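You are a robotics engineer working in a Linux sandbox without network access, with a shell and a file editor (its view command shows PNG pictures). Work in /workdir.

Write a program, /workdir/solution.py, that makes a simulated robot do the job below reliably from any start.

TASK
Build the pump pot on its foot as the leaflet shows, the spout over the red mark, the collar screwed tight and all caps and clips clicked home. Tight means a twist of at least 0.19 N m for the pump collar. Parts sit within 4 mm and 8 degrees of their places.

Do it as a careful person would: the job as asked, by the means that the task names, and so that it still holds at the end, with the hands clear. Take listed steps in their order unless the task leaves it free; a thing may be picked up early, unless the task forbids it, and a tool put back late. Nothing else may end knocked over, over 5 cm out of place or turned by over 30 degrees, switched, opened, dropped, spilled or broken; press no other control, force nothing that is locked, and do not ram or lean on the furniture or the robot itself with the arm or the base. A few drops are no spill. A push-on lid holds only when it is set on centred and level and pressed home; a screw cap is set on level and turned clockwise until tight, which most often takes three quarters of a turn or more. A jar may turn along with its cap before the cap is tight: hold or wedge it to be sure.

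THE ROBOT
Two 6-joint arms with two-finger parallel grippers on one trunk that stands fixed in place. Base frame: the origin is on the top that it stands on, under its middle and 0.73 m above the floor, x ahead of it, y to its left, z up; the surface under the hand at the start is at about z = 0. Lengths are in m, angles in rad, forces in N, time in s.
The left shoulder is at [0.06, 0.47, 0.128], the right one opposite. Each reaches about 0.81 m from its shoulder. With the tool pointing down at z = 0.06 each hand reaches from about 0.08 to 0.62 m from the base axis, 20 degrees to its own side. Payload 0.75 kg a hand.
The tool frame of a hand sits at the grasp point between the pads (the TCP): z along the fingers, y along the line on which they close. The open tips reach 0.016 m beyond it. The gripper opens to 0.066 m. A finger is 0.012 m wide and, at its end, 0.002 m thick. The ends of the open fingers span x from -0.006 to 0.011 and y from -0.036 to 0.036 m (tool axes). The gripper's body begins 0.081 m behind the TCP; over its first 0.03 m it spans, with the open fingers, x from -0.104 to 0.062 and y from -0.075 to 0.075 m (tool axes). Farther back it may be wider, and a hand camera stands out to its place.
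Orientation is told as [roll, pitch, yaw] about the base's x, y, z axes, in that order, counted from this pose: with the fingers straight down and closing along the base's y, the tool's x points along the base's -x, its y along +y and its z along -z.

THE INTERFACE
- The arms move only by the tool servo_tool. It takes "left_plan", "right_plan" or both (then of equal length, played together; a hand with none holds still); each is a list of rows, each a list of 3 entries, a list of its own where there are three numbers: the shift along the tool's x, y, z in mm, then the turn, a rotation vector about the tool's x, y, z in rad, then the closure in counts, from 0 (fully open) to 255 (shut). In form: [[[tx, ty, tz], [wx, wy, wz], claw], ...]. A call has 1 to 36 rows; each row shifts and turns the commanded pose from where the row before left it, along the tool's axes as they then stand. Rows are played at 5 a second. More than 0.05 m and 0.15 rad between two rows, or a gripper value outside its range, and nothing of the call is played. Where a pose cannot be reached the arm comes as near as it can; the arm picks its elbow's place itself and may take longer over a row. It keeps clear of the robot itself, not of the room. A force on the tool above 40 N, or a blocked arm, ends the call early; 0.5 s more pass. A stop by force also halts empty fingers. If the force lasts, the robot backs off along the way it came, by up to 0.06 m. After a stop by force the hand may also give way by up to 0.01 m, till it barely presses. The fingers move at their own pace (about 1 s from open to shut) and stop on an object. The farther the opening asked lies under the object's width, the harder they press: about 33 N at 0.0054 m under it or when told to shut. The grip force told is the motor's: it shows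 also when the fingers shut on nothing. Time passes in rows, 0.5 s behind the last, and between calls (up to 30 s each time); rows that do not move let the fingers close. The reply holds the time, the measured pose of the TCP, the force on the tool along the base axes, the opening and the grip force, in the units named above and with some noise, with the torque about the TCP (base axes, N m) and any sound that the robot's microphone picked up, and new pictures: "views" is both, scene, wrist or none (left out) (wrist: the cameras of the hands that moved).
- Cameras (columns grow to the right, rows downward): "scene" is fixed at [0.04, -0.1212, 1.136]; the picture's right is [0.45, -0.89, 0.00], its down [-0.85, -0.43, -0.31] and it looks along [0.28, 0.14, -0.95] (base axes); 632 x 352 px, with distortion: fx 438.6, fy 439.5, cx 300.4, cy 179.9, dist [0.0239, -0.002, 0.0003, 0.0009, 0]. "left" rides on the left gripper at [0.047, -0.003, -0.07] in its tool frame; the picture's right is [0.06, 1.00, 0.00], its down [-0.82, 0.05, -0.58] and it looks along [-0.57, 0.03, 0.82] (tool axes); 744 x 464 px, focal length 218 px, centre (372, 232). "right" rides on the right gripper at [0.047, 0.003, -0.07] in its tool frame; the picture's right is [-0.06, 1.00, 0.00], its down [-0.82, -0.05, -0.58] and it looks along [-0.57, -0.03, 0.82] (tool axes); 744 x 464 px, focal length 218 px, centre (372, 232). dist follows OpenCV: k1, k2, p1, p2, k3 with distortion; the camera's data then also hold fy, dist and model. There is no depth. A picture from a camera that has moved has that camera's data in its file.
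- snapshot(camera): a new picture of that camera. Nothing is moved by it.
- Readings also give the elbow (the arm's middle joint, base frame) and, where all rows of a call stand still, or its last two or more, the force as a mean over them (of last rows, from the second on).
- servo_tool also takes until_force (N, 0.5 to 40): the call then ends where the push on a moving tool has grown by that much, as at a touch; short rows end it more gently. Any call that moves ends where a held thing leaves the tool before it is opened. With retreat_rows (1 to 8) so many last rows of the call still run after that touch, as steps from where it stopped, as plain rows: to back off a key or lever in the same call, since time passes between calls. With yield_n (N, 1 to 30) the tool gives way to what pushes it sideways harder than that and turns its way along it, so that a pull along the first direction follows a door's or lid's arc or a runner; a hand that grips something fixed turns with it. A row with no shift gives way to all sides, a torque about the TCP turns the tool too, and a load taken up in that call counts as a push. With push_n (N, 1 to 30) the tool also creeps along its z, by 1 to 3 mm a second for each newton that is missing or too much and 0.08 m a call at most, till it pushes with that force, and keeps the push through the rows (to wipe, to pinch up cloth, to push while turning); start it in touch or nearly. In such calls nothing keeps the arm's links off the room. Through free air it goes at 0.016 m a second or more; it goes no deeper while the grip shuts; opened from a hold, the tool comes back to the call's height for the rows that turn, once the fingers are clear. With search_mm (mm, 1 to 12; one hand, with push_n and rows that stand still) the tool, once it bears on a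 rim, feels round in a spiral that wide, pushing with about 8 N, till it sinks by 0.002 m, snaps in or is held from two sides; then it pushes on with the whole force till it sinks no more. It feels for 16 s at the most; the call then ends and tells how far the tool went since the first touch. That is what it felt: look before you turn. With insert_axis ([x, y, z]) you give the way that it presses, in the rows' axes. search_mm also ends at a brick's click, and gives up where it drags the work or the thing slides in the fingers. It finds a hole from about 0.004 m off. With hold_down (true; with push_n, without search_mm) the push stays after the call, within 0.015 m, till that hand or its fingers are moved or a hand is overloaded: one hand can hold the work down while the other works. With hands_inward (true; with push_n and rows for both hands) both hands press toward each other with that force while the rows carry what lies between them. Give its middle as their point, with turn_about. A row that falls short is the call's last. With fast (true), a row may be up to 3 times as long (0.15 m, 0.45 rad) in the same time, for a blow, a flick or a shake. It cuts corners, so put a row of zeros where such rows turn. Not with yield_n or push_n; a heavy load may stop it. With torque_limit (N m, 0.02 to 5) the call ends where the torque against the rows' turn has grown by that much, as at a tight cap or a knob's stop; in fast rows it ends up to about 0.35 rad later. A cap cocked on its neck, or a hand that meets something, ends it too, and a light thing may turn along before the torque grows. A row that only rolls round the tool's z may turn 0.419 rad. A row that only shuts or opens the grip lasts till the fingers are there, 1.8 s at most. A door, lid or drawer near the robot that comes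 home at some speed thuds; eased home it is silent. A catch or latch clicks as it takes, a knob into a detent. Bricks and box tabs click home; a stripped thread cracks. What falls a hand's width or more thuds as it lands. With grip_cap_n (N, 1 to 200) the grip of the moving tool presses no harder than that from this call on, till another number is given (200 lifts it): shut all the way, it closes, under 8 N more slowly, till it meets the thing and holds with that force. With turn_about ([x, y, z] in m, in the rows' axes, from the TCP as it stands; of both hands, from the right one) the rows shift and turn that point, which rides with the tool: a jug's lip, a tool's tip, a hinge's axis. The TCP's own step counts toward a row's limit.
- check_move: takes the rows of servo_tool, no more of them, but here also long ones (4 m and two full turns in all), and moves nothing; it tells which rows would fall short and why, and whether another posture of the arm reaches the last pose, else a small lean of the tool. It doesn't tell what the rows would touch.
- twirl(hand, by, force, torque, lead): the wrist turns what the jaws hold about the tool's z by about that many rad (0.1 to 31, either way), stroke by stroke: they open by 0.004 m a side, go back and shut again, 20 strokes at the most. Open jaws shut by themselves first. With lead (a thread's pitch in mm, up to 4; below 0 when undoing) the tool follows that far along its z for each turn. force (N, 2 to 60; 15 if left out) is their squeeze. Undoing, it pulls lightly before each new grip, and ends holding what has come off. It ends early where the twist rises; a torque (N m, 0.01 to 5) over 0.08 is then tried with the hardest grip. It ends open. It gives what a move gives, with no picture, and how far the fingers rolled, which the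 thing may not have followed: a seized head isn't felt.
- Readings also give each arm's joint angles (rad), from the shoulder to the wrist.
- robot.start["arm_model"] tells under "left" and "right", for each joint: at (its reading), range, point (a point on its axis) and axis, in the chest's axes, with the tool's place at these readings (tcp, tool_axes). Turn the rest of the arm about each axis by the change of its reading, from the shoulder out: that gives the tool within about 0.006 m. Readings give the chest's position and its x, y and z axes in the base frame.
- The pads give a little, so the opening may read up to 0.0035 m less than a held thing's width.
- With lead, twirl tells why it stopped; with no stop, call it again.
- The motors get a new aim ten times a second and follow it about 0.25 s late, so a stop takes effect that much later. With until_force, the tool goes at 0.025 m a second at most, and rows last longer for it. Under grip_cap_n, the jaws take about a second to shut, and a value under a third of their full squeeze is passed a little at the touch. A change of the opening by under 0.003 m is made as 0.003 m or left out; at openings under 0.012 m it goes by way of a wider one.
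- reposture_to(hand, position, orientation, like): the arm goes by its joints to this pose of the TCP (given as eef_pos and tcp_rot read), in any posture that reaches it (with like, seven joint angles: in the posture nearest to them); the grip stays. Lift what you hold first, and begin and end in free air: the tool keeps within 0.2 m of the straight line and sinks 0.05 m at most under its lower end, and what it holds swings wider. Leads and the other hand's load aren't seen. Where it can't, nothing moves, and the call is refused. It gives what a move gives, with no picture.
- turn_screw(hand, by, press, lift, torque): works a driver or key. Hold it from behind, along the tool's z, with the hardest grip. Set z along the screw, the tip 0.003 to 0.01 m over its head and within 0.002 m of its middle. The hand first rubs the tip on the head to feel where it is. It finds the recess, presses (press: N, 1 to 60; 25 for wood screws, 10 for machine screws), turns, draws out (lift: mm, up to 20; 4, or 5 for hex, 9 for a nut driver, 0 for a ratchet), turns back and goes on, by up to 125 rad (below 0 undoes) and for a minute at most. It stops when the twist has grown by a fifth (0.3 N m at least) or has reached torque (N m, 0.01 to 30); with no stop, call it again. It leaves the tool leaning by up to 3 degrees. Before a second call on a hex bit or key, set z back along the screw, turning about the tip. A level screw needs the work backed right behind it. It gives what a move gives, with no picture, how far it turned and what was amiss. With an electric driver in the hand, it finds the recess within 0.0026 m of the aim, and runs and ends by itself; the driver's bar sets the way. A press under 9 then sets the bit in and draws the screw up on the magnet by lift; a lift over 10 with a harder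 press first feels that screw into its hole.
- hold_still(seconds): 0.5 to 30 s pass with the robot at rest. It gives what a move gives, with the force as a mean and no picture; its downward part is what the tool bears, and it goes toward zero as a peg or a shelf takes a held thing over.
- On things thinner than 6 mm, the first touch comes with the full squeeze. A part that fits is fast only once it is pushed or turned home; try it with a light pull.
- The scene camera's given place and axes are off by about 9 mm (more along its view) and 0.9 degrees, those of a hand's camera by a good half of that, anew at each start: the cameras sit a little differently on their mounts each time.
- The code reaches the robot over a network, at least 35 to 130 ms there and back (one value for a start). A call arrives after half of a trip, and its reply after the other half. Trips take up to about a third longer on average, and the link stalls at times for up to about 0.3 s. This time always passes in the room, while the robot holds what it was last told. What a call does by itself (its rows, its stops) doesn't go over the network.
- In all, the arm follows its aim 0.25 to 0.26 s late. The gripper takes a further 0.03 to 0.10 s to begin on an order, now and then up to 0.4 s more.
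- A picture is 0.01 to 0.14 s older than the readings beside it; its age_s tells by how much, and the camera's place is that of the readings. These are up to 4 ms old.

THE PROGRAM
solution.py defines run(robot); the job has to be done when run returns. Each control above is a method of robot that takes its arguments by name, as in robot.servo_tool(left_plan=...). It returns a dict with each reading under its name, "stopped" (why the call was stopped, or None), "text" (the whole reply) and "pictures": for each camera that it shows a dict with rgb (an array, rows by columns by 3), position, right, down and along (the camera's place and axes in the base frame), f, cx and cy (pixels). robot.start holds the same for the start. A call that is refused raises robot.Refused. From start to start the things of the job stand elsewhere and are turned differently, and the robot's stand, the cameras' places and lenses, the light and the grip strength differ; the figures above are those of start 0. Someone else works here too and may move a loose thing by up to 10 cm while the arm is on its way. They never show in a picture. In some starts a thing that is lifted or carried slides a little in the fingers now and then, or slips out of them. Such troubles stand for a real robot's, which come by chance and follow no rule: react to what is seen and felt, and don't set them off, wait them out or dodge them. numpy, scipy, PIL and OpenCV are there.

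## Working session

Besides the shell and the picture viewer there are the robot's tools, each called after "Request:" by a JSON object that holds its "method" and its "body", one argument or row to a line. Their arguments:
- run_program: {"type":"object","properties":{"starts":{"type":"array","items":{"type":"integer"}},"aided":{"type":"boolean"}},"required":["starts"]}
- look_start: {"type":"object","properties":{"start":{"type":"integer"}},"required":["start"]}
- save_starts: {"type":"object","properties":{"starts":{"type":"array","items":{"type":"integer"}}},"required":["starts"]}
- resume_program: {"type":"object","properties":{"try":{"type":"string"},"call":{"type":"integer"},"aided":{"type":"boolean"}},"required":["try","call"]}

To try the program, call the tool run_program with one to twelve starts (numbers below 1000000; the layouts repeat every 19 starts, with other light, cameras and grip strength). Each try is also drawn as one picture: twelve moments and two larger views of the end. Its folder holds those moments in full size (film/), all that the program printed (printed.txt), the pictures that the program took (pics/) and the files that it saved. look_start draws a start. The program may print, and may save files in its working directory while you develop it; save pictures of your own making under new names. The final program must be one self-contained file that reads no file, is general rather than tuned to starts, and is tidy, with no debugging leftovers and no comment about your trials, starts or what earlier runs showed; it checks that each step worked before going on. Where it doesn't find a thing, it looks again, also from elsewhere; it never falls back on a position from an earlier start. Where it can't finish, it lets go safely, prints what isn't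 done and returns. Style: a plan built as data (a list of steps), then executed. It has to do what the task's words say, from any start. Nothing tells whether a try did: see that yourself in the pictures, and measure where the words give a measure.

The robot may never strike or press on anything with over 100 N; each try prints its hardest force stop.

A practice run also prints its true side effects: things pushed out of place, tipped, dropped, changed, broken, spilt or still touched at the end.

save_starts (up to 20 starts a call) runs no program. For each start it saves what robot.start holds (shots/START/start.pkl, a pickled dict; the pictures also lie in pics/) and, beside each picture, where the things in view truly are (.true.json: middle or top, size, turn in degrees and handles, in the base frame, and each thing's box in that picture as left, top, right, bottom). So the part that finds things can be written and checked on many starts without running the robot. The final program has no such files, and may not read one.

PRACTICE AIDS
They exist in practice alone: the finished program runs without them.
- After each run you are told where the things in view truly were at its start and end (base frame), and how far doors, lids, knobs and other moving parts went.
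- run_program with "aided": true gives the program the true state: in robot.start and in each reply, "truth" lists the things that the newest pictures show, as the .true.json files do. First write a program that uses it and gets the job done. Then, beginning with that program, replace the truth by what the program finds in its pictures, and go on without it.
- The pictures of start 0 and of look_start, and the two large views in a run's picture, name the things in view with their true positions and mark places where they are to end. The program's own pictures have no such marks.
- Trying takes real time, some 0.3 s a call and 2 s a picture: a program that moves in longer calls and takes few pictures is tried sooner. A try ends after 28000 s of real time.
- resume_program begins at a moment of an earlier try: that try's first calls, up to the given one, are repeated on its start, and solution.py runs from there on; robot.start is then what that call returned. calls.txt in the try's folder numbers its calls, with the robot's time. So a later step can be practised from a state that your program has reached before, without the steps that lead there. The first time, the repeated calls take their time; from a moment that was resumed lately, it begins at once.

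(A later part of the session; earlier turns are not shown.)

```bash
cd /workdir && cat src/s3*.py src/s4*.py
```

```text
# ---------------------------------------------------------------- pictures

def fingertips(width):
    """The front half of the two fingers, in the tool's frame."""
    half = width * 500
    return Shape(blocks=[[(x, side * half, 16) for x in (-2.1, 8.3)]
                         + [(x, side * (half + y), -32) for x in (-16.6, 17.9) for y in (3.4, 21)] for side in (-1, 1)])


def finger_backs(width):
    half = width * 500
    return Shape(blocks=[[(x, side * (half + y), z) for z, xs, ys in ((-30, (-17, 18), (2.5, 22)),
                                                                      (-52, (-28, 29), (4.5, 29)),
                                                                      (-62, (-28, 29), (5, 29)))
                          for x in xs for y in ys] for side in (-1, 1)])


class View:
    """A picture, the pose T of its camera, and the pixels that the robot itself leaves free."""

    def __init__(self, picture):
        rgb, self.f = picture["rgb"], picture["f"]
        self.centre = np.array([picture["cx"], picture["cy"]]) - 0.5
        if "dist" in picture:
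            given, wanted = (np.array([[self.f, 0, self.centre[0]], [0, fy, self.centre[1]], [0, 0, 1]])
                             for fy in (picture["fy"], self.f))
            rgb = cv2.undistort(rgb, given, np.array(picture["dist"]), None, wanted)
        self.rgb = rgb
        axes = np.c_[picture["right"], picture["down"], picture["along"]]
        self.T = self.told = pose(Rotation.from_matrix(axes).as_matrix(), picture["position"])
        self.free = np.zeros(rgb.shape[:2], np.uint8)
        self.free[4:-4, 4:-4] = 1
        self.own = []       # (shape, pose) of the fingers next to the camera

    def pixels(self, local):
        return local[..., :2] / np.maximum(local[..., 2:], 1e-3) * self.f + self.centre

    def project(self, points):
        return self.pixels(apply(inv(self.T), points))

    def mask(self, points):
        """Takes the convex hull of the points out of the free pixels."""
        local = apply(inv(self.T), points)
        if (local[:, 2] > 0.004).sum() > 2:
            corners = np.clip(self.pixels(local[local[:, 2] > 0.004]), -3e4, 3e4).astype(np.int32)
            cv2.fillConvexPoly(self.free, cv2.convexHull(corners), 0)

    def sees(self, uv):
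        rows, columns = self.free.shape
        return self.free[np.clip(uv[..., 1] + 0.5, 0, rows - 1).astype(int),
                         np.clip(uv[..., 0] + 0.5, 0, columns - 1).astype(int)] > 0

    def outline(self, shape, T, others=(), spacing=3.0):
        """Where the edges of a shape at T show: points in the base frame, their pixels and normals there."""
        M = inv(self.T) @ T
        eye = inv(M)[:3, 3]
        step = spacing * max(norm(eye - shape.middle), 0.06) / self.f
        points, tangents, normals, rim = shape.edges(eye, step)
        local = apply(M, points)
        uv = self.pixels(local)
        keep = (local[:, 2] > 0.01) & self.sees(uv)
        middle = apply(T, shape.middle) - self.T[:3, 3]
        for other, at in list(others) + self.own:
            there = apply(at, other.middle) - self.T[:3, 3]
            nearest = middle * np.clip(there @ middle / (middle @ middle), 0, 1)
            if keep.any() and norm(there - nearest) < other.radius + shape.radius:
                into = inv(at) @ T
                keep[keep] = ~other.hides(apply(into, eye), apply(into, points[keep] + normals[keep] * 5e-4))
        points, tangents, normals, rim, local, uv = (a[keep] for a in (points, tangents, normals, rim, local, uv))
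        across_edge = unit(self.pixels(local + tangents @ M[:3, :3].T * 1e-4) - uv)[:, ::-1] * [1, -1]
        outward = self.pixels(local + normals @ M[:3, :3].T * 1e-4) - uv
        across_edge *= np.where((outward * across_edge).sum(1) < 0, -1, 1)[:, None]
        return apply(T, points), uv, across_edge, rim

    def sample(self, image, uv):
        flat = uv.reshape(len(uv), -1, 2).astype(np.float32)
        values = cv2.remap(image, flat, None, cv2.INTER_CUBIC, borderMode=cv2.BORDER_REPLICATE)
        return values.reshape(uv.shape[:-1] + image.shape[2:])

    def steps(self, uv, normals, reach):
        """The steps in colour along each normal, every half pixel out to the reach: offsets and strengths."""
        d = np.arange(-reach - 1.25, reach + 1.3, 0.5)
        beside = np.array([-1.3, 0, 1.3])[:, None] * (normals[:, ::-1] * [1, -1])[:, None, None]
        colours = self.sample(self.rgb.astype(np.float32),
                              uv[:, None, None] + d[:, None, None] * normals[:, None, None] + beside).mean(2)
        rise = norm(colours[:, 3:] - colours[:, :-3])
        before, here, after = rise[:, :-2], rise[:, 1:-1], rise[:, 2:]
        peak = (here > before) & (here >= after)
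        offsets = d[1:-4] + 0.75 + 0.25 * peak * (before - after) / np.minimum(before - 2 * here + after, -1e-6)
        contrast = here / (6 + 0.1 * colours.mean(2)[:, 2:-3])
        return offsets, peak * contrast ** 2 / (1 + contrast ** 2)

    def gradients(self, points, normals):
        """How many pixels each edge point moves along its normal for a shift of 1 m along each base axis."""
        local = apply(inv(self.T), points)
        slope = np.c_[normals, -(normals * local[:, :2]).sum(1) / local[:, 2]] * self.f / local[:, 2:]
        return slope @ self.T[:3, :3].T


def nearest_steps(offsets, strengths, blur):
    """For every place along each normal: the step that draws an edge there most, and its strength."""
    count = offsets.shape[1]
    best, drawn, strength = np.zeros(offsets.shape), offsets.copy(), np.zeros(offsets.shape)
    for k in range(-min(int(5 * blur), count - 1), min(int(5 * blur), count - 1) + 1):
        here, there = np.s_[:, max(-k, 0):count - max(k, 0)], np.s_[:, max(k, 0):count + min(k, 0)]
        pull = strengths[there] * np.exp(-0.5 * (k / 2 / blur) ** 2)
        wins = pull > best[here]
        for table, value in ((best, pull), (drawn, offsets[there]), (strength, strengths[there])):
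            np.copyto(table[here], value, where=wins)
    return drawn, strength


@dataclass
class Fit:
    T: np.ndarray
    match: float = 0.0      # the share of the edges that the pictures bear out
    count: int = 0          # how many edge points were in view


def fit(shape, T, views, spread, frame=None, others=()):
    """Moves a shape from T till its edges lie on those of the pictures.

    The spread says how far it may be off: three turns and three shifts in the given frame, or in the base's axes
    about its middle. Many guesses are drawn to the edges together, and the best one is kept.
    """
    frame = pose(position=apply(T, shape.middle)) if frame is None else frame
    spread, state, result = np.array(spread, float), np.zeros(6), Fit(T)
    for guesses, scatter, farthest in ((150, 1.0, 36), (40, 0.3, 10), (1, 0.0, 4), (1, 0.0, 3)):
        moved = frame @ twist(state * spread)
        seen = [(view, *view.outline(shape, moved @ inv(frame) @ T, others, 4.5 if guesses > 1 else 3.0)[:3])
                for view in views]
        seen = [entry for entry in seen if len(entry[1]) > 3]
        if not seen:
            return Fit(T)
        slopes = np.vstack([view.gradients(points, normals) for view, points, _, normals in seen]) @ frame[:3, :3]
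        levers = (np.vstack([entry[1] for entry in seen]) - moved[:3, 3]) @ frame[:3, :3]
        J = np.c_[np.cross(levers, slopes), slopes] * spread
        reach = int(np.clip(2.5 * scatter * np.percentile(norm(J), 90) + 3, 3, farthest))
        offsets, strengths = map(np.vstack, zip(*(view.steps(uv, n, reach) for view, _, uv, n in seen)))
        trust = min(1.0, 60 / len(J))
        tried = RANDOM.normal(0, scatter, (guesses, 6))
        tried[0] = 0
        products, rows = (J[:, :, None] * J[:, None]).reshape(-1, 36), np.arange(len(J))
        for blur in (min(reach / 4, 4.0), min(reach / 5, 2.2), 1.2 if guesses > 1 else 0.8):
            drawn, strength = nearest_steps(offsets, strengths, blur)
            for _ in range(3):
                at = tried @ J.T
                column = np.clip(2 * (at + reach) + 0.5, 0, 4 * reach).astype(int)
                miss = drawn[rows, column] - at
                weight = strength[rows, column] * np.exp(-0.5 * (miss / blur) ** 2)
                score = weight.sum(1) * trust - 0.5 * ((state + tried) ** 2).sum(1)
                gain = trust * 2 / blur ** 2
                tried = tried + np.linalg.solve((weight @ products).reshape(-1, 6, 6) * gain + np.eye(6),
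                                                ((weight * miss) @ J * gain - state - tried)[..., None])[..., 0]
        state = state + tried[score.argmax()]
        result = Fit(frame @ twist(state * spread) @ inv(frame) @ T, weight[score.argmax()].mean(), len(J))
    return result


# ---------------------------------------------------------------- the arms

UPPER_ARM, UPPER_BEND, FOREARM, HAND = np.hypot(0.3, 0.06), np.arctan2(0.06, 0.3), 0.3, 0.2
JOINT_LOW = np.array([-2.9, -1.7, 0.42, -2.9, -1.72, -2.93])
JOINT_HIGH = np.array([2.9, 1.15, 3.0, 2.9, 2.08, 2.93])
STIFFNESS = np.array([170.0, 230.0, 300.0, 60.0, 80.0, 20.0])                       # N m / rad
FRICTION = np.array([1.5, 16, 5.5, 1.5, 5, 2]) / 1000       # how far a moving joint lags behind its aim
SAG = np.array([0, -5, 0, 2, 0, 0]) / 1000
NEAR_ENOUGH = np.array([1.5, 4, 3, 3, 3, 4]) / 1000
ROLL_PITCH_YAW_ZERO = np.diag([-1.0, 1.0, -1.0])
SPHERE = unit(np.array([p for p in np.ndindex(3, 3, 3) if p != (1, 1, 1)]) - 1.0)


def hand_balls(width):
    """Balls (x, y, z, radius) that fill the hand, with the room that each piece of it is to be given."""
    balls = [(x, y, -0.096, 0.024) for x in (-0.016, 0.016) for y in np.linspace(-0.06, 0.06, 5)]
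    balls += [(0.054, 0, -0.078, 0.02), (-0.082, 0, -0.108, 0.037), (-0.045, 0, -0.12, 0.028),
              (0, 0, -0.125, 0.04), (0, 0, -0.165, 0.047), (0, 0, -0.2, 0.047)]
    for back in (0.002, 0.007, 0.014, 0.024, 0.038, 0.054, 0.07, 0.083):
        inner, outer = 0.07 * back, min(0.44 * back + 0.0005, 0.028)
        radius = (outer - inner) / 2
        low, high = max(-0.0021 - 0.36 * back, -0.029), min(0.0083 + 0.24 * back, 0.026)
        balls += [(x, side * (width / 2 + inner + radius), 0.016 - back, radius + 0.03 * back)
                  for side in (-1, 1) for x in np.linspace(low + radius, high - radius, 3)]
    return np.array(balls)


class Arm:
    """One arm. Its joint angles q are those that it reads; poses are true ones, by way of the calibration."""

    def __init__(self, robot, side):
        self.robot, self.side = robot, side
        self.sign = -1 if side == "left" else 1
        self.shoulder = np.array([0.06, -0.47 * self.sign, 0.128])
        self.home = np.array([0.0, -0.35, 1.75, 0.0, 1.55, 0.0])
        self.errors = np.zeros(17)      # joint offsets, tilt and shift of the base, turn and shift of the camera
        self.mount = None               # the camera in the tool's frame, as the robot tells it
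        self.sag, self.way = SAG.copy(), np.zeros(6)
        self.read(robot.start)
        self.aim, self.claw = self.q.copy(), 0
        self.sounds = []

    # ---- kinematics

    def links(self, q):
        """The poses of upper arm, forearm and tool of an arm without errors."""
        q = np.moveaxis(q, -1, 0)
        upper = shift(*self.shoulder) @ turn(Z, self.sign * q[0]) @ turn(Y, q[1])
        fore = upper @ shift(0.06, 0, 0.3) @ turn(Y, q[2])
        wrist = turn(Z, self.sign * q[3]) @ turn(Y, q[4]) @ turn(Z, self.sign * q[5])
        return upper, fore, fore @ shift(z=FOREARM) @ wrist @ shift(z=HAND)

    def solve(self, T, near):
        """The joint angles of an arm without errors, the wrist folded like those near; NaN where out of reach."""
        wrist = T[..., :3, 3] - T[..., :3, 2] * HAND - self.shoulder
        heading = np.arctan2(wrist[..., 1], wrist[..., 0])
        cosine = ((wrist ** 2).sum(-1) - UPPER_ARM ** 2 - FOREARM ** 2) / (2 * UPPER_ARM * FOREARM)
        bend = np.arccos(np.clip(cosine, -1, 1))
        lean = (np.arctan2(norm(wrist[..., :2]), wrist[..., 2])
                - np.arctan2(FOREARM * np.sin(bend), UPPER_ARM + FOREARM * np.cos(bend)))
        M = turn(Y, -lean - bend) @ turn(Z, -heading) @ T
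        roll = self.sign * np.arctan2(M[..., 1, 2], M[..., 0, 2])
        spin = self.sign * np.arctan2(M[..., 2, 1], -M[..., 2, 0])
        folded = np.cos(roll - near[..., 3]) < 0
        q = np.stack([self.sign * heading, lean - UPPER_BEND, bend + UPPER_BEND, wrap(roll + np.pi * folded),
                      np.arccos(np.clip(M[..., 2, 2], -1, 1)) * (1 - 2 * folded), wrap(spin + np.pi * folded)], -1)
        return np.where((abs(cosine) < 1)[..., None], q, np.nan)

    def base(self, errors):
        return shift(*self.shoulder) @ twist(np.r_[errors[6:8], 0, errors[8:11]]) @ shift(*-self.shoulder)

    def tool(self, q=None, errors=None):
        q, errors = self.q if q is None else q, self.errors if errors is None else errors
        return self.base(errors) @ self.links(q + errors[:6])[2]

    def lens(self, errors=None):
        """The camera in the tool's frame."""
        return self.mount @ twist((self.errors if errors is None else errors)[11:])

    def joints(self, T, near=np.zeros(6)):
        """The joint angles that bring the tool to T; NaN where there are none."""
        q = self.solve(inv(self.base(self.errors)) @ T, near) - self.errors[:6]
        return np.where(((q > JOINT_LOW) & (q < JOINT_HIGH)).all(-1)[..., None], q, np.nan)

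    def balls(self, q, in_hand):
        """The middles and radii of balls that fill the arm and those given in the tool's frame."""
        upper, fore, tool = (self.base(self.errors) @ link for link in self.links(q + self.errors[:6]))
        on_upper = np.array([(0, 0, 0.12, 0.05), (0, 0, 0.19, 0.045), (0, 0, 0.25, 0.045), (0, 0, 0.3, 0.05)])
        on_fore = np.c_[np.zeros((6, 2)), np.linspace(0, 0.25, 6), (0.06, 0.05, 0.04, 0.04, 0.045, 0.045)]
        sets = ((upper, on_upper), (fore, on_fore), (tool, in_hand))
        middles = [balls[:, :3] @ np.swapaxes(T[..., :3, :3], -1, -2) + T[..., None, :3, 3] for T, balls in sets]
        return np.concatenate(middles, -2), np.concatenate([balls[:, 3] for _, balls in sets])

    def give(self, point, wrench):
        """How far the aim has to lie beyond the joints for the tool to exert a torque and force at a point."""
        T = self.tool()
        motions = [untwist(shift(*-point) @ self.tool(self.q + step) @ inv(T) @ shift(*point)) / 1e-4
                   for step in np.eye(6) * 1e-4]
        return np.array(motions) @ wrench / STIFFNESS

    # ---- motion

    def read(self, reply):
        rotation = Rotation.from_euler("xyz", reply[self.side + "_tcp_rot"]).as_matrix() @ ROLL_PITCH_YAW_ZERO
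        coarse = np.array(reply[self.side + "_joint angles"])[[0, 1, 3, 4, 5, 6]]
        fine = self.solve(pose(rotation, reply[self.side + "_eef_pos"]), coarse)
        self.q = fine if abs(fine - coarse).max() < 0.03 else coarse
        self.width = reply[self.side + "_width"]
        self.force = np.array(reply[self.side + "_force"])
        self.torque = np.array(reply[self.side + "_ft_torque"])

    def play(self, aims, **options):
        """Sends the motors through a list of joint aims, one row each unless they lie too far apart."""
        poses, last = [self.links(self.aim)[2]], self.aim
        for aim in aims:
            step = abs(aim - last)
            count = int(max(step.sum() / 0.14, step @ [0.8, 0.8, 0.5, 0.2, 0.2, 0] / 0.048)) + 1
            if count > 1 and (abs(untwist(inv(poses[-1]) @ self.links(aim)[2])) < [0.08] * 3 + [0.028] * 3).all():
                count = 1
            poses.extend(self.links(np.linspace(last, aim, count + 1)[1:])[2])
            last = aim
        moves = [untwist(inv(a) @ b) for a, b in zip(poses, poses[1:])]
        rows = [[(move[3:] * 1000).tolist(), move[:3].tolist(), self.claw] for move in moves]
        for first in range(0, len(rows), 36):
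            reply = self.robot.servo_tool(**{self.side + "_plan": rows[first:first + 36]}, **options)
            self.read(reply)
            self.sounds += [line for line in reply["text"].splitlines() if line.startswith("heard")]
            if reply["stopped"]:
                self.aim = self.q.copy()
                raise Trouble(f"the {self.side} arm was stopped: {reply['stopped']}")
        self.aim = last
        return reply

    def travel(self, waypoints, pace=1.0):
        """Goes through joint angles, gently at both ends, leading each joint by the lag of its friction."""
        path = np.vstack([np.linspace(a, b, 21)[:-1] for a, b in zip([self.q] + waypoints, waypoints)] + waypoints[-1:])
        tools = self.links(path)[2]
        effort = np.maximum(norm(np.diff(tools[:, :3, 3], axis=0)) / 0.04, norm(np.diff(path, axis=0)) / 0.13) / pace
        done = np.r_[0, np.cumsum(effort + 1e-9)]
        count = int(done[-1] + min(done[-1] * 2, 3)) + 1
        speed = np.minimum(np.minimum(np.arange(count) + 1, np.arange(count, 0, -1) * 0.7), 3)
        marks = np.cumsum(speed) / speed.sum() * done[-1]
        qs = np.array([np.interp(marks, done, column) for column in path.T]).T
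        aims = []
        for before, q in zip(np.vstack([self.q, qs]), qs):
            self.way = np.where(abs(q - before) > NEAR_ENOUGH / count, np.sign(q - before), self.way)
            aims.append(q + self.sag + self.way * FRICTION)
        self.play(aims)
        self.learn(qs[-1], 0.4)

    def learn(self, wanted, gain):
        self.sag = np.clip(self.sag + gain * np.clip(wanted - self.q, -0.008, 0.008), SAG - 0.02, SAG + 0.02)

    def reach(self, T):
        q = self.joints(T, self.q)
        if np.isnan(q).any():
            raise Trouble(f"the {self.side} arm cannot reach that far")
        return q

    def glide(self, T, pace=0.5):
        """Moves the tool to T along a straight line."""
        start = self.tool()
        move = untwist(inv(start) @ T)
        count = int(max(norm(move[3:]) / 0.015, norm(move[:3]) / 0.1)) + 1
        qs = [self.reach(start @ twist(move * (k + 1) / count)) for k in range(count)]
        if abs(np.diff([self.q] + qs, axis=0)).max() > 0.8:
            raise Trouble(f"the {self.side} wrist would have to swing round")
        self.travel(qs, pace)

    def nudge(self, T, gain=0.5, beyond=0.0):
        """One small step toward T; in free air it learns how the joints sag."""
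        wanted = self.reach(T)
        moving = abs(wanted - self.q) > NEAR_ENOUGH
        self.way = np.where(moving, np.sign(wanted - self.q), self.way)
        self.play([wanted + self.sag + self.way * FRICTION + beyond])
        self.learn(wanted, gain * (moving | (FRICTION < 0.003)))

    def settle(self, T, point=PAD, within=0.0005, tries=8):
        """Nudges till a point of the tool lies where it does at T."""
        for attempt in range(tries):
            now = self.tool()
            miss = apply(T, point) - apply(now, point)
            if max(norm(miss * [1, 1, 0.4]), 0.06 * norm(untwist(inv(now) @ T)[:3])) < within * (1 + attempt / 8):
                break
            self.nudge(T)

    def jaws(self, width):
        self.claw = int(np.clip(round(255 * (1 - width / FULL_OPEN)), 0, 255))
        self.play([self.aim])
```

```bash
cd /workdir && cat src/s5*.py src/s7*.py
```

```text
# ---------------------------------------------------------------- where things are, and ways between them

BACK_OFF = 0.055        # how far behind a grasp the hand comes in from and goes back to
MAST = Shape([(0, 0), (50, 0), (50, 50), (42, 62), (38, 105), (0, 105)],
             [box(-26, 26, -26, 26, 95, 96) + box(-260, -100, -60, 60, 699, 700)])
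ARM_BASE = Shape([(0, 0), (105, 0), (105, 22), (75, 22), (75, 85), (62, 185), (0, 185)])
NEIGHBOURS = Shape(blocks=[box(-400, 900, 730, 1200, 0, 450), box(-400, 900, -1200, -730, 0, 450)])
SHELF = Shape(blocks=[prism([(0, 115), (0, 145), (-140, 385), (-300, 385), (-300, 115)], 215),
                      box(-215, 215, -300, -40, 0, 115), box(-900, 900, -300, -90, 0, 95),
                      box(-900, 900, -400, -220, 0, 900)])


@dataclass
class Hold:
    """A way to hold a part at one place."""
    arm: Arm
    start: np.ndarray       # the pose of the part
    grasp: np.ndarray       # the tool in the part's frame
    width: float
    cost: float


def opening_for(width, room=0.018):
    return min(width + room, FULL_OPEN)


class Scene:
    def __init__(self, arms):
        self.arms = arms
        self.at = {}        # the pose of each thing that is known and in no hand
        self.held = {}      # arm: (name of the part, the tool in the part's frame)
        self.shelf = shift(0.46, 0.05) @ turn(Z, np.pi / 2)

    def other(self, arm):
        return self.arms[arm is self.arms[0]]

    def things(self, but=()):
        return [(PARTS[name].shape, T) for name, T in self.at.items() if name not in but]

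    def fixtures(self):
        bases = [(ARM_BASE, shift(*(arm.shoulder + arm.errors[8:11])[:2])) for arm in self.arms]
        return bases + [(MAST, shift()), (NEIGHBOURS, shift()), (SHELF, self.shelf)]

    def load(self, arm):
        """Balls in the tool's frame for the hand as it is, with what it holds."""
        balls = hand_balls(arm.width)
        if arm in self.held:
            name, grasp = self.held[arm]
            points = apply(inv(grasp), PARTS[name].shape.points)
            balls = np.vstack([balls, np.c_[points, np.zeros(len(points))]])
        return balls

    def clearance(self, arm, q, in_hand, things=None, mind_other=True, most=0.03):
        """The gap between an arm and all else for each row of joint angles, as far as it is under most."""
        middles, radii = arm.balls(q, in_hand)
        gaps = np.minimum(middles[..., 2] - radii, most)
        gaps[:, :4] = most
        corner0, corner1 = middles.min((0, 1)), middles.max((0, 1))
        for shape, T in self.fixtures() + (self.things() if things is None else things):
            middle = apply(T, shape.middle)
            if norm(middle - np.clip(middle, corner0, corner1)) < shape.radius + most + 0.06:
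                local = apply(inv(T), middles)
                near = np.maximum(shape.low - local, local - shape.high).max(-1) < radii + most
                near[:, :4] &= shape is not ARM_BASE
                gaps[near] = np.minimum(gaps[near], shape.distance(local[near]) - radii[np.nonzero(near)[1]])
        own = norm(middles[:, 10:, None] - middles[:, None, :3]).min(-1) - radii[10:] - 0.04
        gaps[:, 10:] = np.minimum(gaps[:, 10:], own)
        if mind_other:
            other = self.other(arm)
            centres, sizes = other.balls(other.q, self.load(other))
            near = norm(centres - np.clip(centres, corner0, corner1)) < sizes + most + 0.06
            for centre, size in zip(centres[near], sizes[near]):
                gaps = np.minimum(gaps, norm(middles - centre) - radii - size)
        return gaps.min(1)

    def route(self, arm, goal, margin=0.02):
        """Waypoints from where the arm is to the goal that keep clear of everything."""
        in_hand = self.load(arm)
        ends = np.array([arm.q, goal])
        end_gaps = self.clearance(arm, ends, in_hand)
        end_tools = arm.tool(ends)

        def is_clear(waypoints):
            legs = zip([arm.q] + waypoints, waypoints)
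            path = np.vstack([np.linspace(a, b, int(abs(a - b) @ [3, 3, 2, 1, 1, 1] / 0.15) + 2) for a, b in legs])
            away = norm(arm.tool(path)[:, None, :3, 3] - end_tools[:, :3, 3])
            needed = np.minimum((end_gaps - 0.002 + 0.15 * away).min(1), margin)
            return all((self.clearance(arm, path[k::3], in_hand) > needed[k::3]).all()
                       for k in range(min(3, len(path))))

        if is_clear([goal]):
            return [goal]
        for attempt in range(250):
            wild = min(attempt / 50, 1.0)
            vias = []
            for q, T in zip(ends, end_tools):
                inward = unit((arm.shoulder - T[:3, 3]) * [1, 1, 0])
                move = (UP * RANDOM.uniform(0, 0.1 + 0.2 * wild) + inward * RANDOM.uniform(0, 0.15 * wild)
                        + RANDOM.normal(0, 0.05 * wild, 3) * [1, 1, 0])
                via = arm.joints(shift(*move) @ T, q)
                vias += [] if np.isnan(via).any() else [via]
            if attempt > 15 and attempt % 2:
                between = np.mean(vias if len(vias) == 2 else ends, axis=0)
                share = RANDOM.uniform(0.2, 1)
                vias.insert(1, between + share * (arm.home - between) * [RANDOM.uniform(), 1, 1, 1, 1, 0])
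            if is_clear(vias + [goal]):
                return vias + [goal]
        raise Trouble(f"the {arm.side} arm has no free way")

    def rate(self, arm, tools, width, rise, things, mind_other=False):
        """The cost of each tool pose, with the ways from it back along the fingers and straight up."""
        flat = tools.reshape(-1, 4, 4)
        q = arm.joints(flat)
        stations = [flat @ shift(z=-BACK_OFF), shift(z=rise) @ flat, flat @ shift(z=-0.02), shift(z=rise / 2) @ flat]
        qs = np.array([q] + [arm.joints(T, np.nan_to_num(q)) for T in stations])
        strain = (3 * np.exp(-(qs[..., 4] / 0.3) ** 2) + 2 * np.exp((JOINT_LOW[2] - qs[..., 2]) / 0.25)).max(0)
        cost = strain + 0.15 * q[:, 3] ** 2 + 0.04 * q[:, 5] ** 2 + 5 * np.maximum(abs(qs - q).max((0, 2)) - 0.6, 0)
        cost, gap = np.nan_to_num(cost, nan=np.inf), np.full(len(q), np.inf)
        for station in qs:
            live = np.isfinite(cost) & (gap > 0)
            if live.any():
                gap[live] = np.minimum(gap[live], self.clearance(arm, station[live], hand_balls(width), things,
                                                                 mind_other, 0.012))
        return np.where(gap > 0, cost + 0.004 / (abs(gap) + 0.002), np.inf).reshape(tools.shape[:-2])

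    def rate_grasps(self, arm, name, T, rise, room):
        """The cost of each grasp of a part at T, with the fingers that much wider than the part."""
        part = PARTS[name]
        costs = np.empty(part.grasps.shape[:2])
        things = self.things([name]) + [(part.shape, T)]
        for width in np.unique(part.widths):
            kinds = part.widths == width
            costs[kinds] = self.rate(arm, T @ part.grasps[kinds], opening_for(width, room), rise, things)
        return costs + 0.6 * part.pitches[:, None] ** 2

    def best_hold(self, name, arm, start, taking, setting):
        """The cheapest grasp that does at both ends, by their costs."""
        part = PARTS[name]
        total = taking + (setting if part.keyed else setting.min(1, keepdims=True))
        kind, spin = np.unravel_index(total.argmin(), total.shape)
        return Hold(arm, start, part.grasps[kind, spin], part.widths[kind], total[kind, spin])

    def free_spots(self, name, rest, count):
        """Poses in which the part can be put on the table, with room round it, where both arms reach."""
        part = PARTS[name]
        spots = np.c_[RANDOM.uniform((0.12, -0.3), (0.42, 0.3), (600, 2)), np.full(600, 0.006)]
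        angles = RANDOM.uniform(0, 2 * np.pi, 600)
        outline = apply(rest, part.shape.points[::len(part.shape.points) // 40 + 1])
        points = (outline @ turn(Z, -angles)[:, :3, :3] + spots[:, None]).reshape(-1, 3)
        room = np.full(len(points), 0.05)
        for shape, T in self.fixtures() + self.things([name]):
            near = norm(points - apply(T, shape.middle)) < shape.radius + 0.05
            room[near] = np.minimum(room[near], shape.distance(apply(inv(T), points[near])))
            if shape.radius < part.shape.radius:
                room.reshape(600, -1)[norm(spots - T[:3, 3]) < norm(outline[:, :2]).max()] = 0
        room = room.reshape(600, -1).min(1)
        order = np.argsort(0.06 * abs(spots[:, 1]) - room + RANDOM.uniform(0, 0.02, 600))
        return [shift(*spots[k, :2]) @ turn(Z, angles[k]) @ rest for k in order if room[k] > 0.01][:count]

    def next_move(self, name, goal, rise):
        """How to take a part, and where to set it down on the way if no one grasp brings it to its goal."""
        part = PARTS[name]
        taking = []
        for alike in [np.eye(4)] + [part.flip] * (part.flip is not None):
            taking += [(arm, self.at[name] @ alike, self.rate_grasps(arm, name, self.at[name] @ alike, 0.04, 0.018))
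                       for arm in self.arms]

        def best_to(costs):
            return min((self.best_hold(name, arm, T, first, costs[arm]) for arm, T, first in taking),
                       key=lambda hold: hold.cost)

        setting = {arm: self.rate_grasps(arm, name, goal, rise, 0.008) for arm in self.arms}
        hold = best_to(setting)
        best, stop = hold.cost, None
        for rest in part.rests:
            for spot in self.free_spots(name, rest, 20) if best > (4.5 if rest is part.rests[0] else 60) else []:
                there = {arm: self.rate_grasps(arm, name, spot, 0.04, 0.018) for arm in self.arms}
                first = best_to(there)
                onward = min(self.best_hold(name, arm, spot, there[arm], setting[arm]).cost for arm in self.arms)
                if 0.5 * first.cost + min(onward, 50) + 1 < best:
                    best, hold, stop = 0.5 * first.cost + min(onward, 50) + 1, first, spot
        if not np.isfinite(best):
            raise Trouble(f"no hand can take the {name}")
        self.at[name] = hold.start
        return hold, stop


# ---------------------------------------------------------------- the job

@dataclass
class Step:
    part: str
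    height: float           # of its underside in the finished pot, in mm
    entry: float            # how far above that it first meets the pot
    lift: float = 0.0       # how far above that it has to be carried, if farther
    let_go: float = 0.0     # how far above that the fingers have to let it go
    press: float = 0.0      # the force that clicks it home
    offset: float = 0.0     # from the axis toward the red mark


PLAN = [
    Step("ball ring", 8, 8),
    Step("bottom pan", 16, 16),
    Step("pivot cap", 20, 12, press=25),
    Step("liner seat", 19.5, 16),
    Step("glass liner", 38, 8),
    Step("steel jacket", 20.5, 24, lift=152),
    Step("trim band", 44, 107, let_go=102),
    Step("neck seal", 152, 20, let_go=18.5),
    Step("shoulder", 141, 10, lift=36, press=20),
    Step("riser tube", 55, 117, lift=166, let_go=36),
    Step("spout", 163.5, 10, press=25, offset=57),
    Step("bellows", 188, 33, let_go=16),
    Step("spring", 188, 33, let_go=11),
    Step("push plate", 216, 8),
    Step("collar", 202, 43, let_go=8),
    Step("press cap", 234, 10, press=25),
    Step("handle", 163.5, 13, press=25),
]

SEARCH = [(0, 0)] + [(r * np.cos(a), r * np.sin(a)) for r, count in ((0.0013, 5), (0.0026, 8))
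                     for a in np.arange(count) * 2 * np.pi * 3 / count]
ON_TABLE = np.array([0.01, 0.01, 0.08, 0.004, 0.004, 0.0007])
IN_HAND = np.array([0.05, 0.08, 0.03, 0.0015, 0.0007, 0.002])


class Job:
    def __init__(self, robot):
        self.robot = robot
        self.arms = [Arm(robot, side) for side in ("left", "right")]
        self.scene = Scene(self.arms)
        for arm in self.arms:
            arm.mount = inv(arm.links(arm.q)[2]) @ View(robot.start["pictures"][arm.side]).told

    # ---- looking

    def look(self, arm):
        view = View(arm.play([arm.aim], views="wrist")["pictures"][arm.side])
        view.q, view.tool = arm.q, arm.tool()
        view.T = view.tool @ arm.lens()
        view.own = [(fingertips(arm.width + 0.001), view.tool)]
        for corners in finger_backs(arm.width).blocks:
            view.mask(apply(view.tool, corners))
        other = self.scene.other(arm)
        for middle, radius in zip(*other.balls(other.q, hand_balls(other.width))):
            view.mask(middle + SPHERE * radius)
        return view

    def go(self, arm, T):
        q = arm.joints(T)
        if np.isnan(q).any():
            raise Trouble(f"the {arm.side} arm cannot reach that far")
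        arm.travel(self.scene.route(arm, q), 0.7 if arm in self.scene.held else 1.0)

    def park(self, arm):
        if abs(arm.q - arm.home)[:3].max() > 0.1:
            arm.travel(self.scene.route(arm, arm.home))

    def locate(self, name, views, spread=ON_TABLE):
        found = fit(PARTS[name].shape, self.scene.at[name], views, spread, others=self.scene.things([name]))
        if found.match > 0.25:
            self.scene.at[name] = found.T
        return found

    def measure_hold(self, arm, view, spread=IN_HAND):
        name, grasp = self.scene.held[arm]
        found = fit(PARTS[name].shape, view.tool @ inv(grasp), [view], spread, view.tool @ shift(*PAD),
                    self.scene.things())
        if found.match > 0.25:
            self.scene.held[arm] = name, inv(found.T) @ view.tool
        return found

    # ---- handling

    def take(self, name, hold):
        arm, scene, part = hold.arm, self.scene, PARTS[name]
        self.park(scene.other(arm))
        arm.jaws(opening_for(hold.width))
        T = scene.at[name] @ hold.grasp
        self.go(arm, T @ shift(z=-BACK_OFF))
        before = scene.at[name]
        found = self.locate(name, [self.look(arm)])
        if not part.keyed and part.spins > 2:
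            scene.at[name] = scene.at[name] @ turn(Z, -yaw_of(inv(before) @ scene.at[name]))
        T = scene.at[name] @ hold.grasp
        arm.glide(T @ shift(z=-0.022))
        arm.settle(T @ shift(z=-0.022), within=0.0015)
        arm.glide(T @ shift(z=-0.004), 0.25)
        arm.nudge(T @ shift(z=-0.002))
        arm.settle(T, within=0.0008)
        arm.jaws(hold.width - part.dent)
        scene.held[arm] = name, inv(scene.at.pop(name)) @ arm.tool()
        arm.glide(shift(z=0.04) @ T, 0.25)
        self.measure_hold(arm, self.look(arm))

    def aim_at(self, arm, goal, rise):
        """The tool pose that puts the held part at the goal, turned about its axis as suits the arm best."""
        name, grasp = self.scene.held[arm]
        part = PARTS[name]
        spins = np.arange(1 if part.keyed else part.spins) * 2 * np.pi / part.spins
        goals = goal @ turn(Z, spins)
        costs = self.scene.rate(arm, goals @ grasp, opening_for(arm.width, 0.006), rise, self.scene.things())
        if not np.isfinite(costs.min()):
            raise Trouble(f"the hand has no room to set the {name} down")
        return goals[costs.argmin()]

    def lower(self, arm, T, point, force, until, entry):
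        """Goes straight down toward the tool pose T, pressing harder, up to the force, wherever it is held up."""
        def height():
            return (apply(arm.tool(), point) - apply(T, point))[2]

        push, arm.sounds = 0.0, []
        while height() > until + 0.0007 and push < force and not arm.sounds:
            before = height()
            wanted = max(before - 0.003, until - 0.0005)
            arm.nudge(shift(z=wanted) @ T, 0.35 * (wanted > entry),
                      arm.give(apply(arm.tool(), point), [0, 0, 0, 0, 0, -push]))
            gained = before - height()
            push = push + 3 if gained < 0.0006 else max(push - 800 * gained, 0)
        return height()

    def set_down(self, arm, goal, entry, lift, let_go=0.0, press=0.0):
        scene = self.scene
        name = scene.held[arm][0]
        goal = self.aim_at(arm, shift(z=let_go) @ goal, lift - let_go + 0.015)
        entry -= let_go
        self.go(arm, shift(z=lift - let_go + 0.015) @ goal @ scene.held[arm][1])
        self.measure_hold(arm, self.look(arm), IN_HAND / 2)
        point = inv(scene.held[arm][1])[:3, 3]
        for aside in SEARCH:
            T = shift(*aside) @ goal @ scene.held[arm][1]
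            arm.glide(shift(z=entry + 0.008) @ T, 0.25)
            arm.settle(shift(z=entry + 0.005) @ T, point, 0.0007, 4)
            left = self.lower(arm, T, point, 5, 0.0 if let_go else -0.01, entry)
            if left < max(entry - 0.004, 0.003) or arm.sounds:
                break
        if press and not arm.sounds:
            self.lower(arm, T, point, press, -0.01, 1)
        arm.nudge(arm.tool(), 0)
        arm.jaws(opening_for(arm.width, 0.008))
        scene.at[name] = shift(z=-let_go) @ goal
        del scene.held[arm]
        arm.glide(arm.tool() @ shift(z=-BACK_OFF), 0.3)
        return self.locate(name, [self.look(arm)], [0.04, 0.04, 0.04, 0.002, 0.002, 0.003])

    def place_of(self, step):
        return self.scene.at["foot"] @ shift(0, -step.offset / 1000, step.height / 1000)

    def fit_part(self, step):
        goal, entry, let_go = self.place_of(step), step.entry / 1000, step.let_go / 1000
        lift = max(step.lift / 1000, entry)
        while True:
            hold, stop = self.scene.next_move(step.part, shift(z=let_go) @ goal, lift - let_go + 0.015)
            self.take(step.part, hold)
            if stop is None:
                return self.set_down(hold.arm, goal, entry, lift, let_go, step.press)
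            self.set_down(hold.arm, stop, 0.004, 0.02)
```

```bash
cd /workdir && cat src/dbg.py; cat ed.py mk sh.py; cat ba2.py; cat cal1.py; ls runs
```

```text
# ======== development harness
import pickle, os, time, sys
np.set_printoptions(precision=1,suppress=True,linewidth=200)
NAMES={'turntable foot':'foot','wide glass liner':'glass liner','pump bellows':'bellows','pump spring':'spring','pot shoulder':'shoulder','pouring spout':'spout','pump collar':'collar'}
class Spy:
    def __init__(s,r,n=0): LOGF[0]=open('log.txt','w');s.r=r;s.start=r.start;s.Refused=r.Refused;s.n=n;s.clock=r.start.get('clock',0);s.truth={};s.note(r.start)
    def note(s,d):
        for t in d.get('truth') or []: s.truth[NAMES.get(t['name'],t['name'])]=t
    def __getattr__(s,k):
        def f(**kw):
            d=getattr(s.r,k)(**kw);s.n+=1;s.clock=d.get('clock',s.clock);s.note(d)
            for l in d['text'].split('\n'):
                if not l.startswith(('left_','right_','chest','clock','left joints','right joints','taken','stops so')) and l.strip(): log('  >>',l[:200])
            return d
        return f
SPY=[None];LOGF=[None]
def log(*a): print('[%d %.0f]'%(SPY[0].n,SPY[0].clock) if SPY[0] else '',*a,flush=True,file=LOGF[0] or sys.stdout)
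def dmm(T): x=untwist(T);return '%s° %smm'%(np.degrees(x[:3]),x[3:]*1e3)
def nameof(shape): return next((n for n,p in PARTS.items() if p.shape is shape),'?')
def overlay(v,shape,Ts,others=(),n=300,half=None):
    P=apply(Ts[-1],shape.middle);a=P-v.T[:3,3];D=norm(a);a=a/D;r=unit(np.cross(v.T[:3,1],a));d=np.cross(a,r);half=half or min(shape.radius*1.25+.008,D*1.3)
    uu,vv=np.meshgrid(*[np.linspace(-half,half,n)]*2);m=v.project(P+uu[...,None]*r+vv[...,None]*d).astype('f')
    im=np.ascontiguousarray((255*(cv2.remap(v.rgb,m[...,0],m[...,1],cv2.INTER_CUBIC)[...,::-1]/255.)**.65).astype('uint8'))
    for T,c in zip(Ts[::-1],((0,255,0),(255,0,255))):
        Xp=v.outline(shape,T,others,max(3,half/D*v.f/14))[0]-v.T[:3,3]
        for w in (np.c_[Xp@r,Xp@d]/(Xp@a)[:,None]*D/half+1)/2*(n-1): cv2.circle(im,tuple((np.clip(w,-99,999)*16).astype(int).tolist()),13,c,-1,cv2.LINE_AA,4)
    return im
def vdict(v): return {k:x for k,x in v.__dict__.items() if k!='own'}|{'own':[([b*1000 for b in sh.blocks],T) for sh,T in v.own]}
def unv(d):
    v=View.__new__(View);v.__dict__.update(d);v.own=[(Shape(blocks=b),T) for b,T in d['own']];return v
_fit=fit;FITS=[0];QUIET=[False]
def fit(shape,T,views,spread,frame=None,others=(),**kw):
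    r=_fit(shape,T,views,spread,frame,others,**kw)
    if QUIET[0] or not SPY[0]: return r
    n=nameof(shape);t=SPY[0].truth.get(n);FITS[0]+=1;tag='%04d_%d_%s'%(SPY[0].n,FITS[0],n.replace(' ',''))
    F=pose(position=apply(T,shape.middle)) if frame is None else frame
    log('fit',n,'m%.2f n%d'%(r.match,r.count),'moved',dmm(inv(F)@r.T@inv(T)@F),'mid',apply(r.T,shape.middle)*1e3,'tilt %.1f'%np.degrees(tilt_of(r.T)),*(['true',np.array(t['centre'])*1e3,t['tilt'],t['yaw']] if t else []))
    os.makedirs('fits',exist_ok=True)
    for k,v in enumerate(views[:3]):
        im=overlay(v,shape,[r.T],others);cv2.putText(im,tag+' %.2f'%r.match,(2,12),0,.42,(0,0,255));cv2.imwrite('fits/%s_%d.jpg'%(tag,k),im)
    if SAVEFITS: pickle.dump((n,T,[vdict(v) for v in views],spread,frame,[(nameof(s),a) for s,a in others],r.T,t),open('fits/%s.pkl'%tag,'wb'))
    return r
SAVEFITS=True
def trace(cls,name,show=lambda *a,**k:''):
    f=getattr(cls,name)
    def g(*a,**k):
        r=f(*a,**k);log(name,show(r,*a,**k));return r
    setattr(cls,name,g)
trace(Scene,'next_move',lambda r,s,n,*a,**k:'%s %s w%.0f cost %.1f pitch %.0f stop %s'%(n,r[0].arm.side,r[0].width*1e3,r[0].cost,np.degrees(np.pi-tilt_of(r[0].grasp)),None if r[1] is None else r[1][:2,3]*1e3))
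trace(Arm,'jaws',lambda r,s,*a,**k:'%s %.1f'%(s.side,s.width*1e3))
trace(Arm,'settle',lambda r,s,T,point=PAD,**k:str((apply(s.tool(),point)-apply(T,point))*1e3)+' %.1f°'%np.degrees(norm(untwist(inv(T)@s.tool())[:3])))
_play=Arm.play;WATCH=[None]
def play(s,aims,**k):
    r=_play(s,aims,**k)
    if WATCH[0]: T,p=WATCH[0];log('   at',(apply(s.tool(),p)-apply(T,p))*1e3,'%.1f°'%np.degrees(norm(untwist(inv(T)@s.tool())[:3])),'F',s.force,'w%.1f'%(s.width*1e3))
    return r
Arm.play=play
_lower=Job.lower
def lower(s,arm,T,point,*a,**k):
    WATCH[0]=(T,point) if VERBOSE else None
    try: r=_lower(s,arm,T,point,*a,**k)
    finally: WATCH[0]=None
    log('lower',(apply(arm.tool(),point)-apply(T,point))*1e3,'F',arm.force);return r
Job.lower=lower;VERBOSE=True
def save(job,tag):
    S=dict(n=SPY[0].n,at=job.scene.at,shelf=job.scene.shelf,held={a.side:v for a,v in job.scene.held.items()},arms=[{k:v for k,v in a.__dict__.items() if k!='robot'} for a in job.arms],job={k:v for k,v in job.__dict__.items() if k not in('robot','arms','scene')})
    pickle.dump(S,open('ck_%s.pkl'%tag,'wb'));log('== checkpoint',tag)
def restore(robot,path):
    S=pickle.load(open(path,'rb'));SPY[0]=Spy(robot,S['n']);job=Job.__new__(Job);job.robot=SPY[0];job.arms=[]
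    for d in S['arms']: a=Arm.__new__(Arm);a.__dict__.update(d);a.robot=SPY[0];job.arms.append(a);a.__dict__.setdefault('sag',SAG.copy());a.__dict__.setdefault('way',np.zeros(6))
    job.scene=Scene(job.arms);job.scene.at=S['at'];job.scene.shelf=S['shelf'];job.scene.held={a:S['held'][a.side] for a in job.arms if a.side in S['held']};job.__dict__.update(S['job']);return job
def start1(robot):
    SPY[0]=Spy(robot);job=Job(SPY[0]);D=np.radians
    for a,(off,base,cam) in zip(job.arms,START1):
        a.errors=np.r_[D(off),D(base[:2]),np.array(base[2:])/1e3,D(cam[:3]),np.array(cam[3:])/1e3]
    at=job.scene.at
    for n,t in SPY[0].truth.items(): at[n]=shift(*t['centre'][:2])@turn(Z,D(t['yaw']))
    at['foot']=at['foot']@shift(0,.006);at['press cap']=shift(.517,-.411);at['riser stand']=shift(.5147,-.0881)
    at['handle holder']=shift(.4729,.0997)@turn(Z,D(103.9));at['handle']=at['handle holder']@shift(z=.007)
    at['riser tube']=shift(.4796,-.0891,.0159)@turn(Z,D(-110.1))@turn(Y,D(83.1))@shift(z=-.067)
    at['spout']=shift(.0611,-.0721,.0067)@turn(Z,D(178.7))@turn(Y,-np.pi/2)
    at['steel jacket']=shift(.409,.377,.054)@turn(Z,D(JY))@turn(Y,np.pi/2)@shift(z=-.065)
    job.scene.shelf=shift(.515,.05)@turn(Z,np.pi/2)
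    return job
JY=37.3
START1=[([-0.678, 0.668, -0.021, 2.142, -0.486, 2.189], [-0.098, -0.656, -1.897, 1.747, -0.979], [0.234, -0.217, 0.936, -1.277, 3.38, 3.645]), ([0.9, -0.035, -0.512, -2.711, -1.296, -0.264], [-0.161, 0.362, -6.164, 1.787, -0.754], [0.012, -0.108, -0.073, 0.418, -5.305, -8.555])]
def sub(f,a,b):
    f='/workdir/src/'+{'1':'s1_geom','2':'s2_parts','3':'s3_see','4':'s4_arm','5':'s5_plan','6':'s6_survey','7':'s7_job','d':'dbg'}[str(f)]+'.py'
    s=open(f).read();assert s.count(a)==1,(f,a,s.count(a));open(f,'w').write(s.replace(a,b))
#!/bin/bash
# ./mk main.py : development build
cd /workdir; cat src/s[0-9]*.py src/dbg.py $1 > solution.py; python -c "import ast;ast.parse(open('solution.py').read())"
import sys,glob,cv2,numpy as np
# sh.py RUN pattern... -> v/a.png
run=glob.glob('runs/%s*'%sys.argv[1])[0];fs=[]
for p in sys.argv[2:] or ['']: fs+=sorted(glob.glob(run+'/fits/*%s*.jpg'%p))
ims=[cv2.resize(cv2.imread(f),(300,300)) for f in fs[:30]];c=min(len(ims),5)
while len(ims)%c: ims.append(np.zeros_like(ims[0]))
cv2.imwrite('v/a.png',np.vstack([np.hstack(ims[i:i+c]) for i in range(0,len(ims),c)]));print(len(fs))
from dev import *
import sys,os
V,T=pickle.load(open('v/V2.pkl' if os.path.exists('v/V2.pkl') else 'v/V1.pkl','rb'))
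for v in V:
    v.qj=q6(v.d[v.h+'_joint angles']);v.tool=pose(*fk(v.h,v.qj)[::-1])
    if not hasattr(v,'prior'): v.prior=None;v.info=np.eye(6)*0
def _pix(s,X):
    xy=X[...,:2]/np.maximum(X[...,2:],1e-4);return xy*(1+getattr(s,'k1',0)*np.minimum((xy*xy).sum(-1,keepdims=True),5))*s.f+s.c
View.pix=_pix
def dT(x): return pose(rv(x[:3]),x[3:])
def dlog(D): return np.r_[lg(D[:3,:3]),D[:3,3]]
def axes(h,q):
    s=SG[h];R=Rz(s*q[0]);o=np.array([.06,-s*.47,.128]);A=[(o,s*UP),(o,R[:,1])];R=R@Ry(q[1]);e=o+R@[.06,0,.3];A.append((e,R[:,1]));R=R@Ry(q[2]);w=e+R[:,2]*.3
    A.append((w,s*R[:,2]));R=R@Rz(s*q[3]);A.append((w,R[:,1]));R=R@Ry(q[4]);A.append((w,s*R[:,2]));return A,(o,e,w,R[:,2])
def grav(h,q):
    A,(o,e,w,z)=axes(h,q);M=[(1,.8,(o+e)/2+0),(2,.9,(e+w)/2),(4,.65,w+z*.09)]
    return np.array([sum(np.cross(c-p,[0,0,-9.81*m])@a for k,m,c in M if j<=k) for j,(p,a) in enumerate(A)])
def predict(v,x):
    g=grav(v.h,v.qj);q=v.qj+x[:6]+x[12:18]*g+x[18:24]*v.dir
    A,(o,e,w,z)=axes(v.h,q);F=pose(*fk(v.h,q)[::-1]);F[:3,3]+=(e-o)*x[30]+(w-e)*x[31]
    return pose(p=o)@dT(x[24:30]*[1,1,0,1,1,1])@pose(p=-o)@F@inv(v.tool)@v.read@dT(x[6:12])
LOGS=[e for e in pickle.load(open('runs/007_start1/LOG.pkl','rb')) if isinstance(e,tuple)];k=0;last={};dr={h:np.zeros(6) for h in SG}
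for h,cp,cR,d in LOGS:
    q=q6(d[h+'_joint angles'])
    if h in last: dr[h]=np.where(abs(q-last[h])>.01,np.sign(q-last[h]),dr[h])
    last[h]=q
    if 'what' in d: V[k].dir=dr[h].copy();V[k].cq=ik(h,cp,cR);k+=1
del LOGS
def kinfit(show=False):
    for h in SG:
        G=[v for v in V if v.h==h and v.q>.55 and v.n>400];w=np.r_[[1/.002]*3,[1/.0007]*3]
        f=lambda x:np.r_[np.concatenate([dlog(inv(predict(v,x))@v.T)*w for v in G]),x/.05]
        r=so.least_squares(f,np.zeros(32),loss='soft_l1',x_scale=.01);x=r.x
        E=np.array([dlog(inv(predict(v,x))@v.T) for v in G])
        if show: print(h,'off',np.degrees(x[:6]),'he',np.degrees(x[6:9]),x[9:12]*1e3,'\n comp',np.degrees(x[12:18]),'lash',np.degrees(x[18:24]),'base',np.degrees(x[24:26]),x[27:30]*1e3,'links',x[30:]*300,'\n res deg',np.degrees(np.median(abs(E[:,:3]),0))*1.5,'mm',np.median(abs(E[:,3:]),0)*1500)
        for v in V:
            if v.h==h: v.prior=predict(v,x)
def step(sig,dims):
    idx={};n=6*len(V);P={m:np.array(PROF[m],float) for m in T};S={m:Shape(PROF[m]) for m in T}
    for m in T:
        idx[m]=n;n+=2
        for a in(0,1):
            for val in np.unique(P[m][:,a]): idx[m,a,val]=n;n+=1
    ik0=n;n+=8
    H=np.eye(n)/(.0004 if dims else 1e-6)**2;b=np.zeros(n)
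    for m in T:
        H[idx[m],idx[m]]=H[idx[m]+1,idx[m]+1]=1/(.0003 if m!='press cap' else .01)**2
        b[idx[m]:idx[m]+2]=(T0[m]-T[m])[:2,3]*H[idx[m],idx[m]]
        for a in(0,1):
            if (m,a,0) in idx: H[idx[m,a,0],idx[m,a,0]]=1e16
    H[ik0:,ik0:]=np.eye(8)*1e2
    for i,v in enumerate(V):
        w=np.r_[[1/.004]*3,[1/.0015]*3]**2*10;c=np.arange(6*i,6*i+6);H[c,c]=w;b[c]=w*dlog(inv(v.T)@v.prior);v.n=0;v.q=0
        for m in T:
            p,uv,nn,sil,I=v.outline(S[m],T[m],[(S[o],T[o]) for o in T if o!=m and S[o].size>.08])
            if len(p)<8: continue
            o,w=pick_edge(*v.steps(uv,nn,int(sig*2.5)+1),np.zeros(len(p)),sig);v.n+=len(p);v.q+=(w*(abs(o)<1)).sum();w=w/(1+(o/sig*1.5)**2)**2*4
            M=inv(v.T)@T[m];X=apply(M,p);g=np.c_[nn,-(nn*X[:,:2]).sum(1)/X[:,2]]*v.f/X[:,2:]
            J=np.zeros((len(p),n));J[:,c]=np.c_[-np.cross(X,g),-g];J[:,idx[m]:idx[m]+2]=(g@v.T[:3,:3].T)[:,:2]
            xy=X[:,:2]/X[:,2:];j0=ik0+4*(v.h=='right');J[:,j0:j0+4]=np.c_[(nn*xy).sum(1)*v.f,nn*v.f,(nn*xy).sum(1)*(xy*xy).sum(1)*v.f]
            if np.linalg.norm(X.mean(0))<.22:
              gl=g@M[:3,:3];gd=[(gl[:,:2]*unit(p[:,:2])).sum(1),gl[:,2]];r=np.arange(len(p));L=len(P[m])
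              for j,ww in((I%100,np.where(I>=100,.5,1)),((I%100+1)%L,np.where(I>=100,.5,0))):
                for a in(0,1): np.add.at(J,(r,[idx[m,a,x] for x in P[m][j,a]]),gd[a]*ww)
            else: w=w*.3
            u=np.flatnonzero(abs(J).sum(0));J=J[:,u];H[np.ix_(u,u)]+=J.T@(J*w[:,None]);b[u]+=J.T@(w*o)
        v.q/=max(v.n,1)
    x=np.linalg.solve(H,b)
    for i,v in enumerate(V): 
        v.T=v.T@dT(x[6*i:6*i+6]);k=x[ik0+4*(v.h=='right'):][:4];v.c=v.c+k[1:3]*v.f;v.f*=1+k[0];v.k1=getattr(v,'k1',0)+k[3]
    for m in T:
        T[m][:2,3]+=x[idx[m]:idx[m]+2]
        if dims: PROF[m]=[tuple(float(round(val+1000*x[idx[m,a,val]],4)) for a,val in enumerate(pt)) for pt in P[m]]
T0={t['name']:truthT(t) for t in V[0].d['truth']};T0['press cap']=T['press cap'].copy()
exec(open('shapes2.py').read())
K={h:np.zeros(4) for h in SG}
if __name__=='__main__':
    kinfit(True)
    for v in V:
        if v.q<.6 or v.n<400: v.T=v.prior
    if len(sys.argv)<2:
      v=V[64];S=Shape(PROF['press cap']);p,uv,nn,*_=v.outline(S,T['press cap']);sh,sc=shiftsearch(gradmap(v),uv,nn,50)
      u=v.at(T['press cap'][:3,3]+UP*.01)+sh;d=v.T[:3,:3]@np.r_[(u-v.c)/v.f,1];T['press cap'][:2,3]=(v.T[:3,3]+d*(.01-v.T[2,3])/d[2])[:2]
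    for sig,dims in((3,0),(2,0),(2,1),(1.5,1),(1.5,1),(1,1),(1,1),(1,1),(.8,1),(.8,1)):
        step(sig,dims);kinfit(sig==.8)
    for m in T: print(repr(m)+':',[(round(a,1),round(b,1)) for a,b in PROF[m]],',#',((T[m]-T0[m])[:2,3]*1e3).round(1))
    print([(v.f,v.c,v.k1) for v in (V[0],V[-1])])
    0 and print([round(v.q,2) for v in V].__repr__().replace('np.float64',''))
    pickle.dump((V,T),open('v/V2.pkl','wb'));open('shapes2.py','w').write('PROF='+repr(PROF))
from pf import *
D=np.radians
CAL={'left':np.r_[D([-.66,.70,.15,2.10,-.40,.75]),D([.22,.59,-.31]),-.002,.0024,.0041,D([-.05,-.54]),-.0013,.0019,-.0003],
'right':np.r_[D([.90,.03,-.59,-2.66,-1.35,-.28]),D([-.20,-.16,-.19]),.0002,-.005,-.0085,D([-.17,.42]),-.0067,.0023,-.0005]}
def truetool(h,d):
    x=CAL[h];o=np.array([.06,-SG[h]*.47,.128]);q=q6(d[h+'_joint angles'])
    return pose(p=o)@pose(rv(np.r_[x[12:14],0]),x[14:])@pose(p=-o)@pose(*fk(h,q+x[:6])[::-1])
def trueview(h,c,d):
    v=View(c);x=CAL[h];v.tool=truetool(h,d);v.T=v.tool@inv(pose(*fk(h,q6(d[h+'_joint angles']))[::-1]))@v.read@pose(rv(x[6:9]),x[9:12]);v.d=d;v.h=h;return v
002_start1
003_start1
004_start0
005_start0
006_start1
006_start3
006_start6
007_start1
008_start1
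009_start1
010_start1
011_start1
012_start1
013_start1
014_start1
015_start1
016_start1
017_start1
018_start1
```

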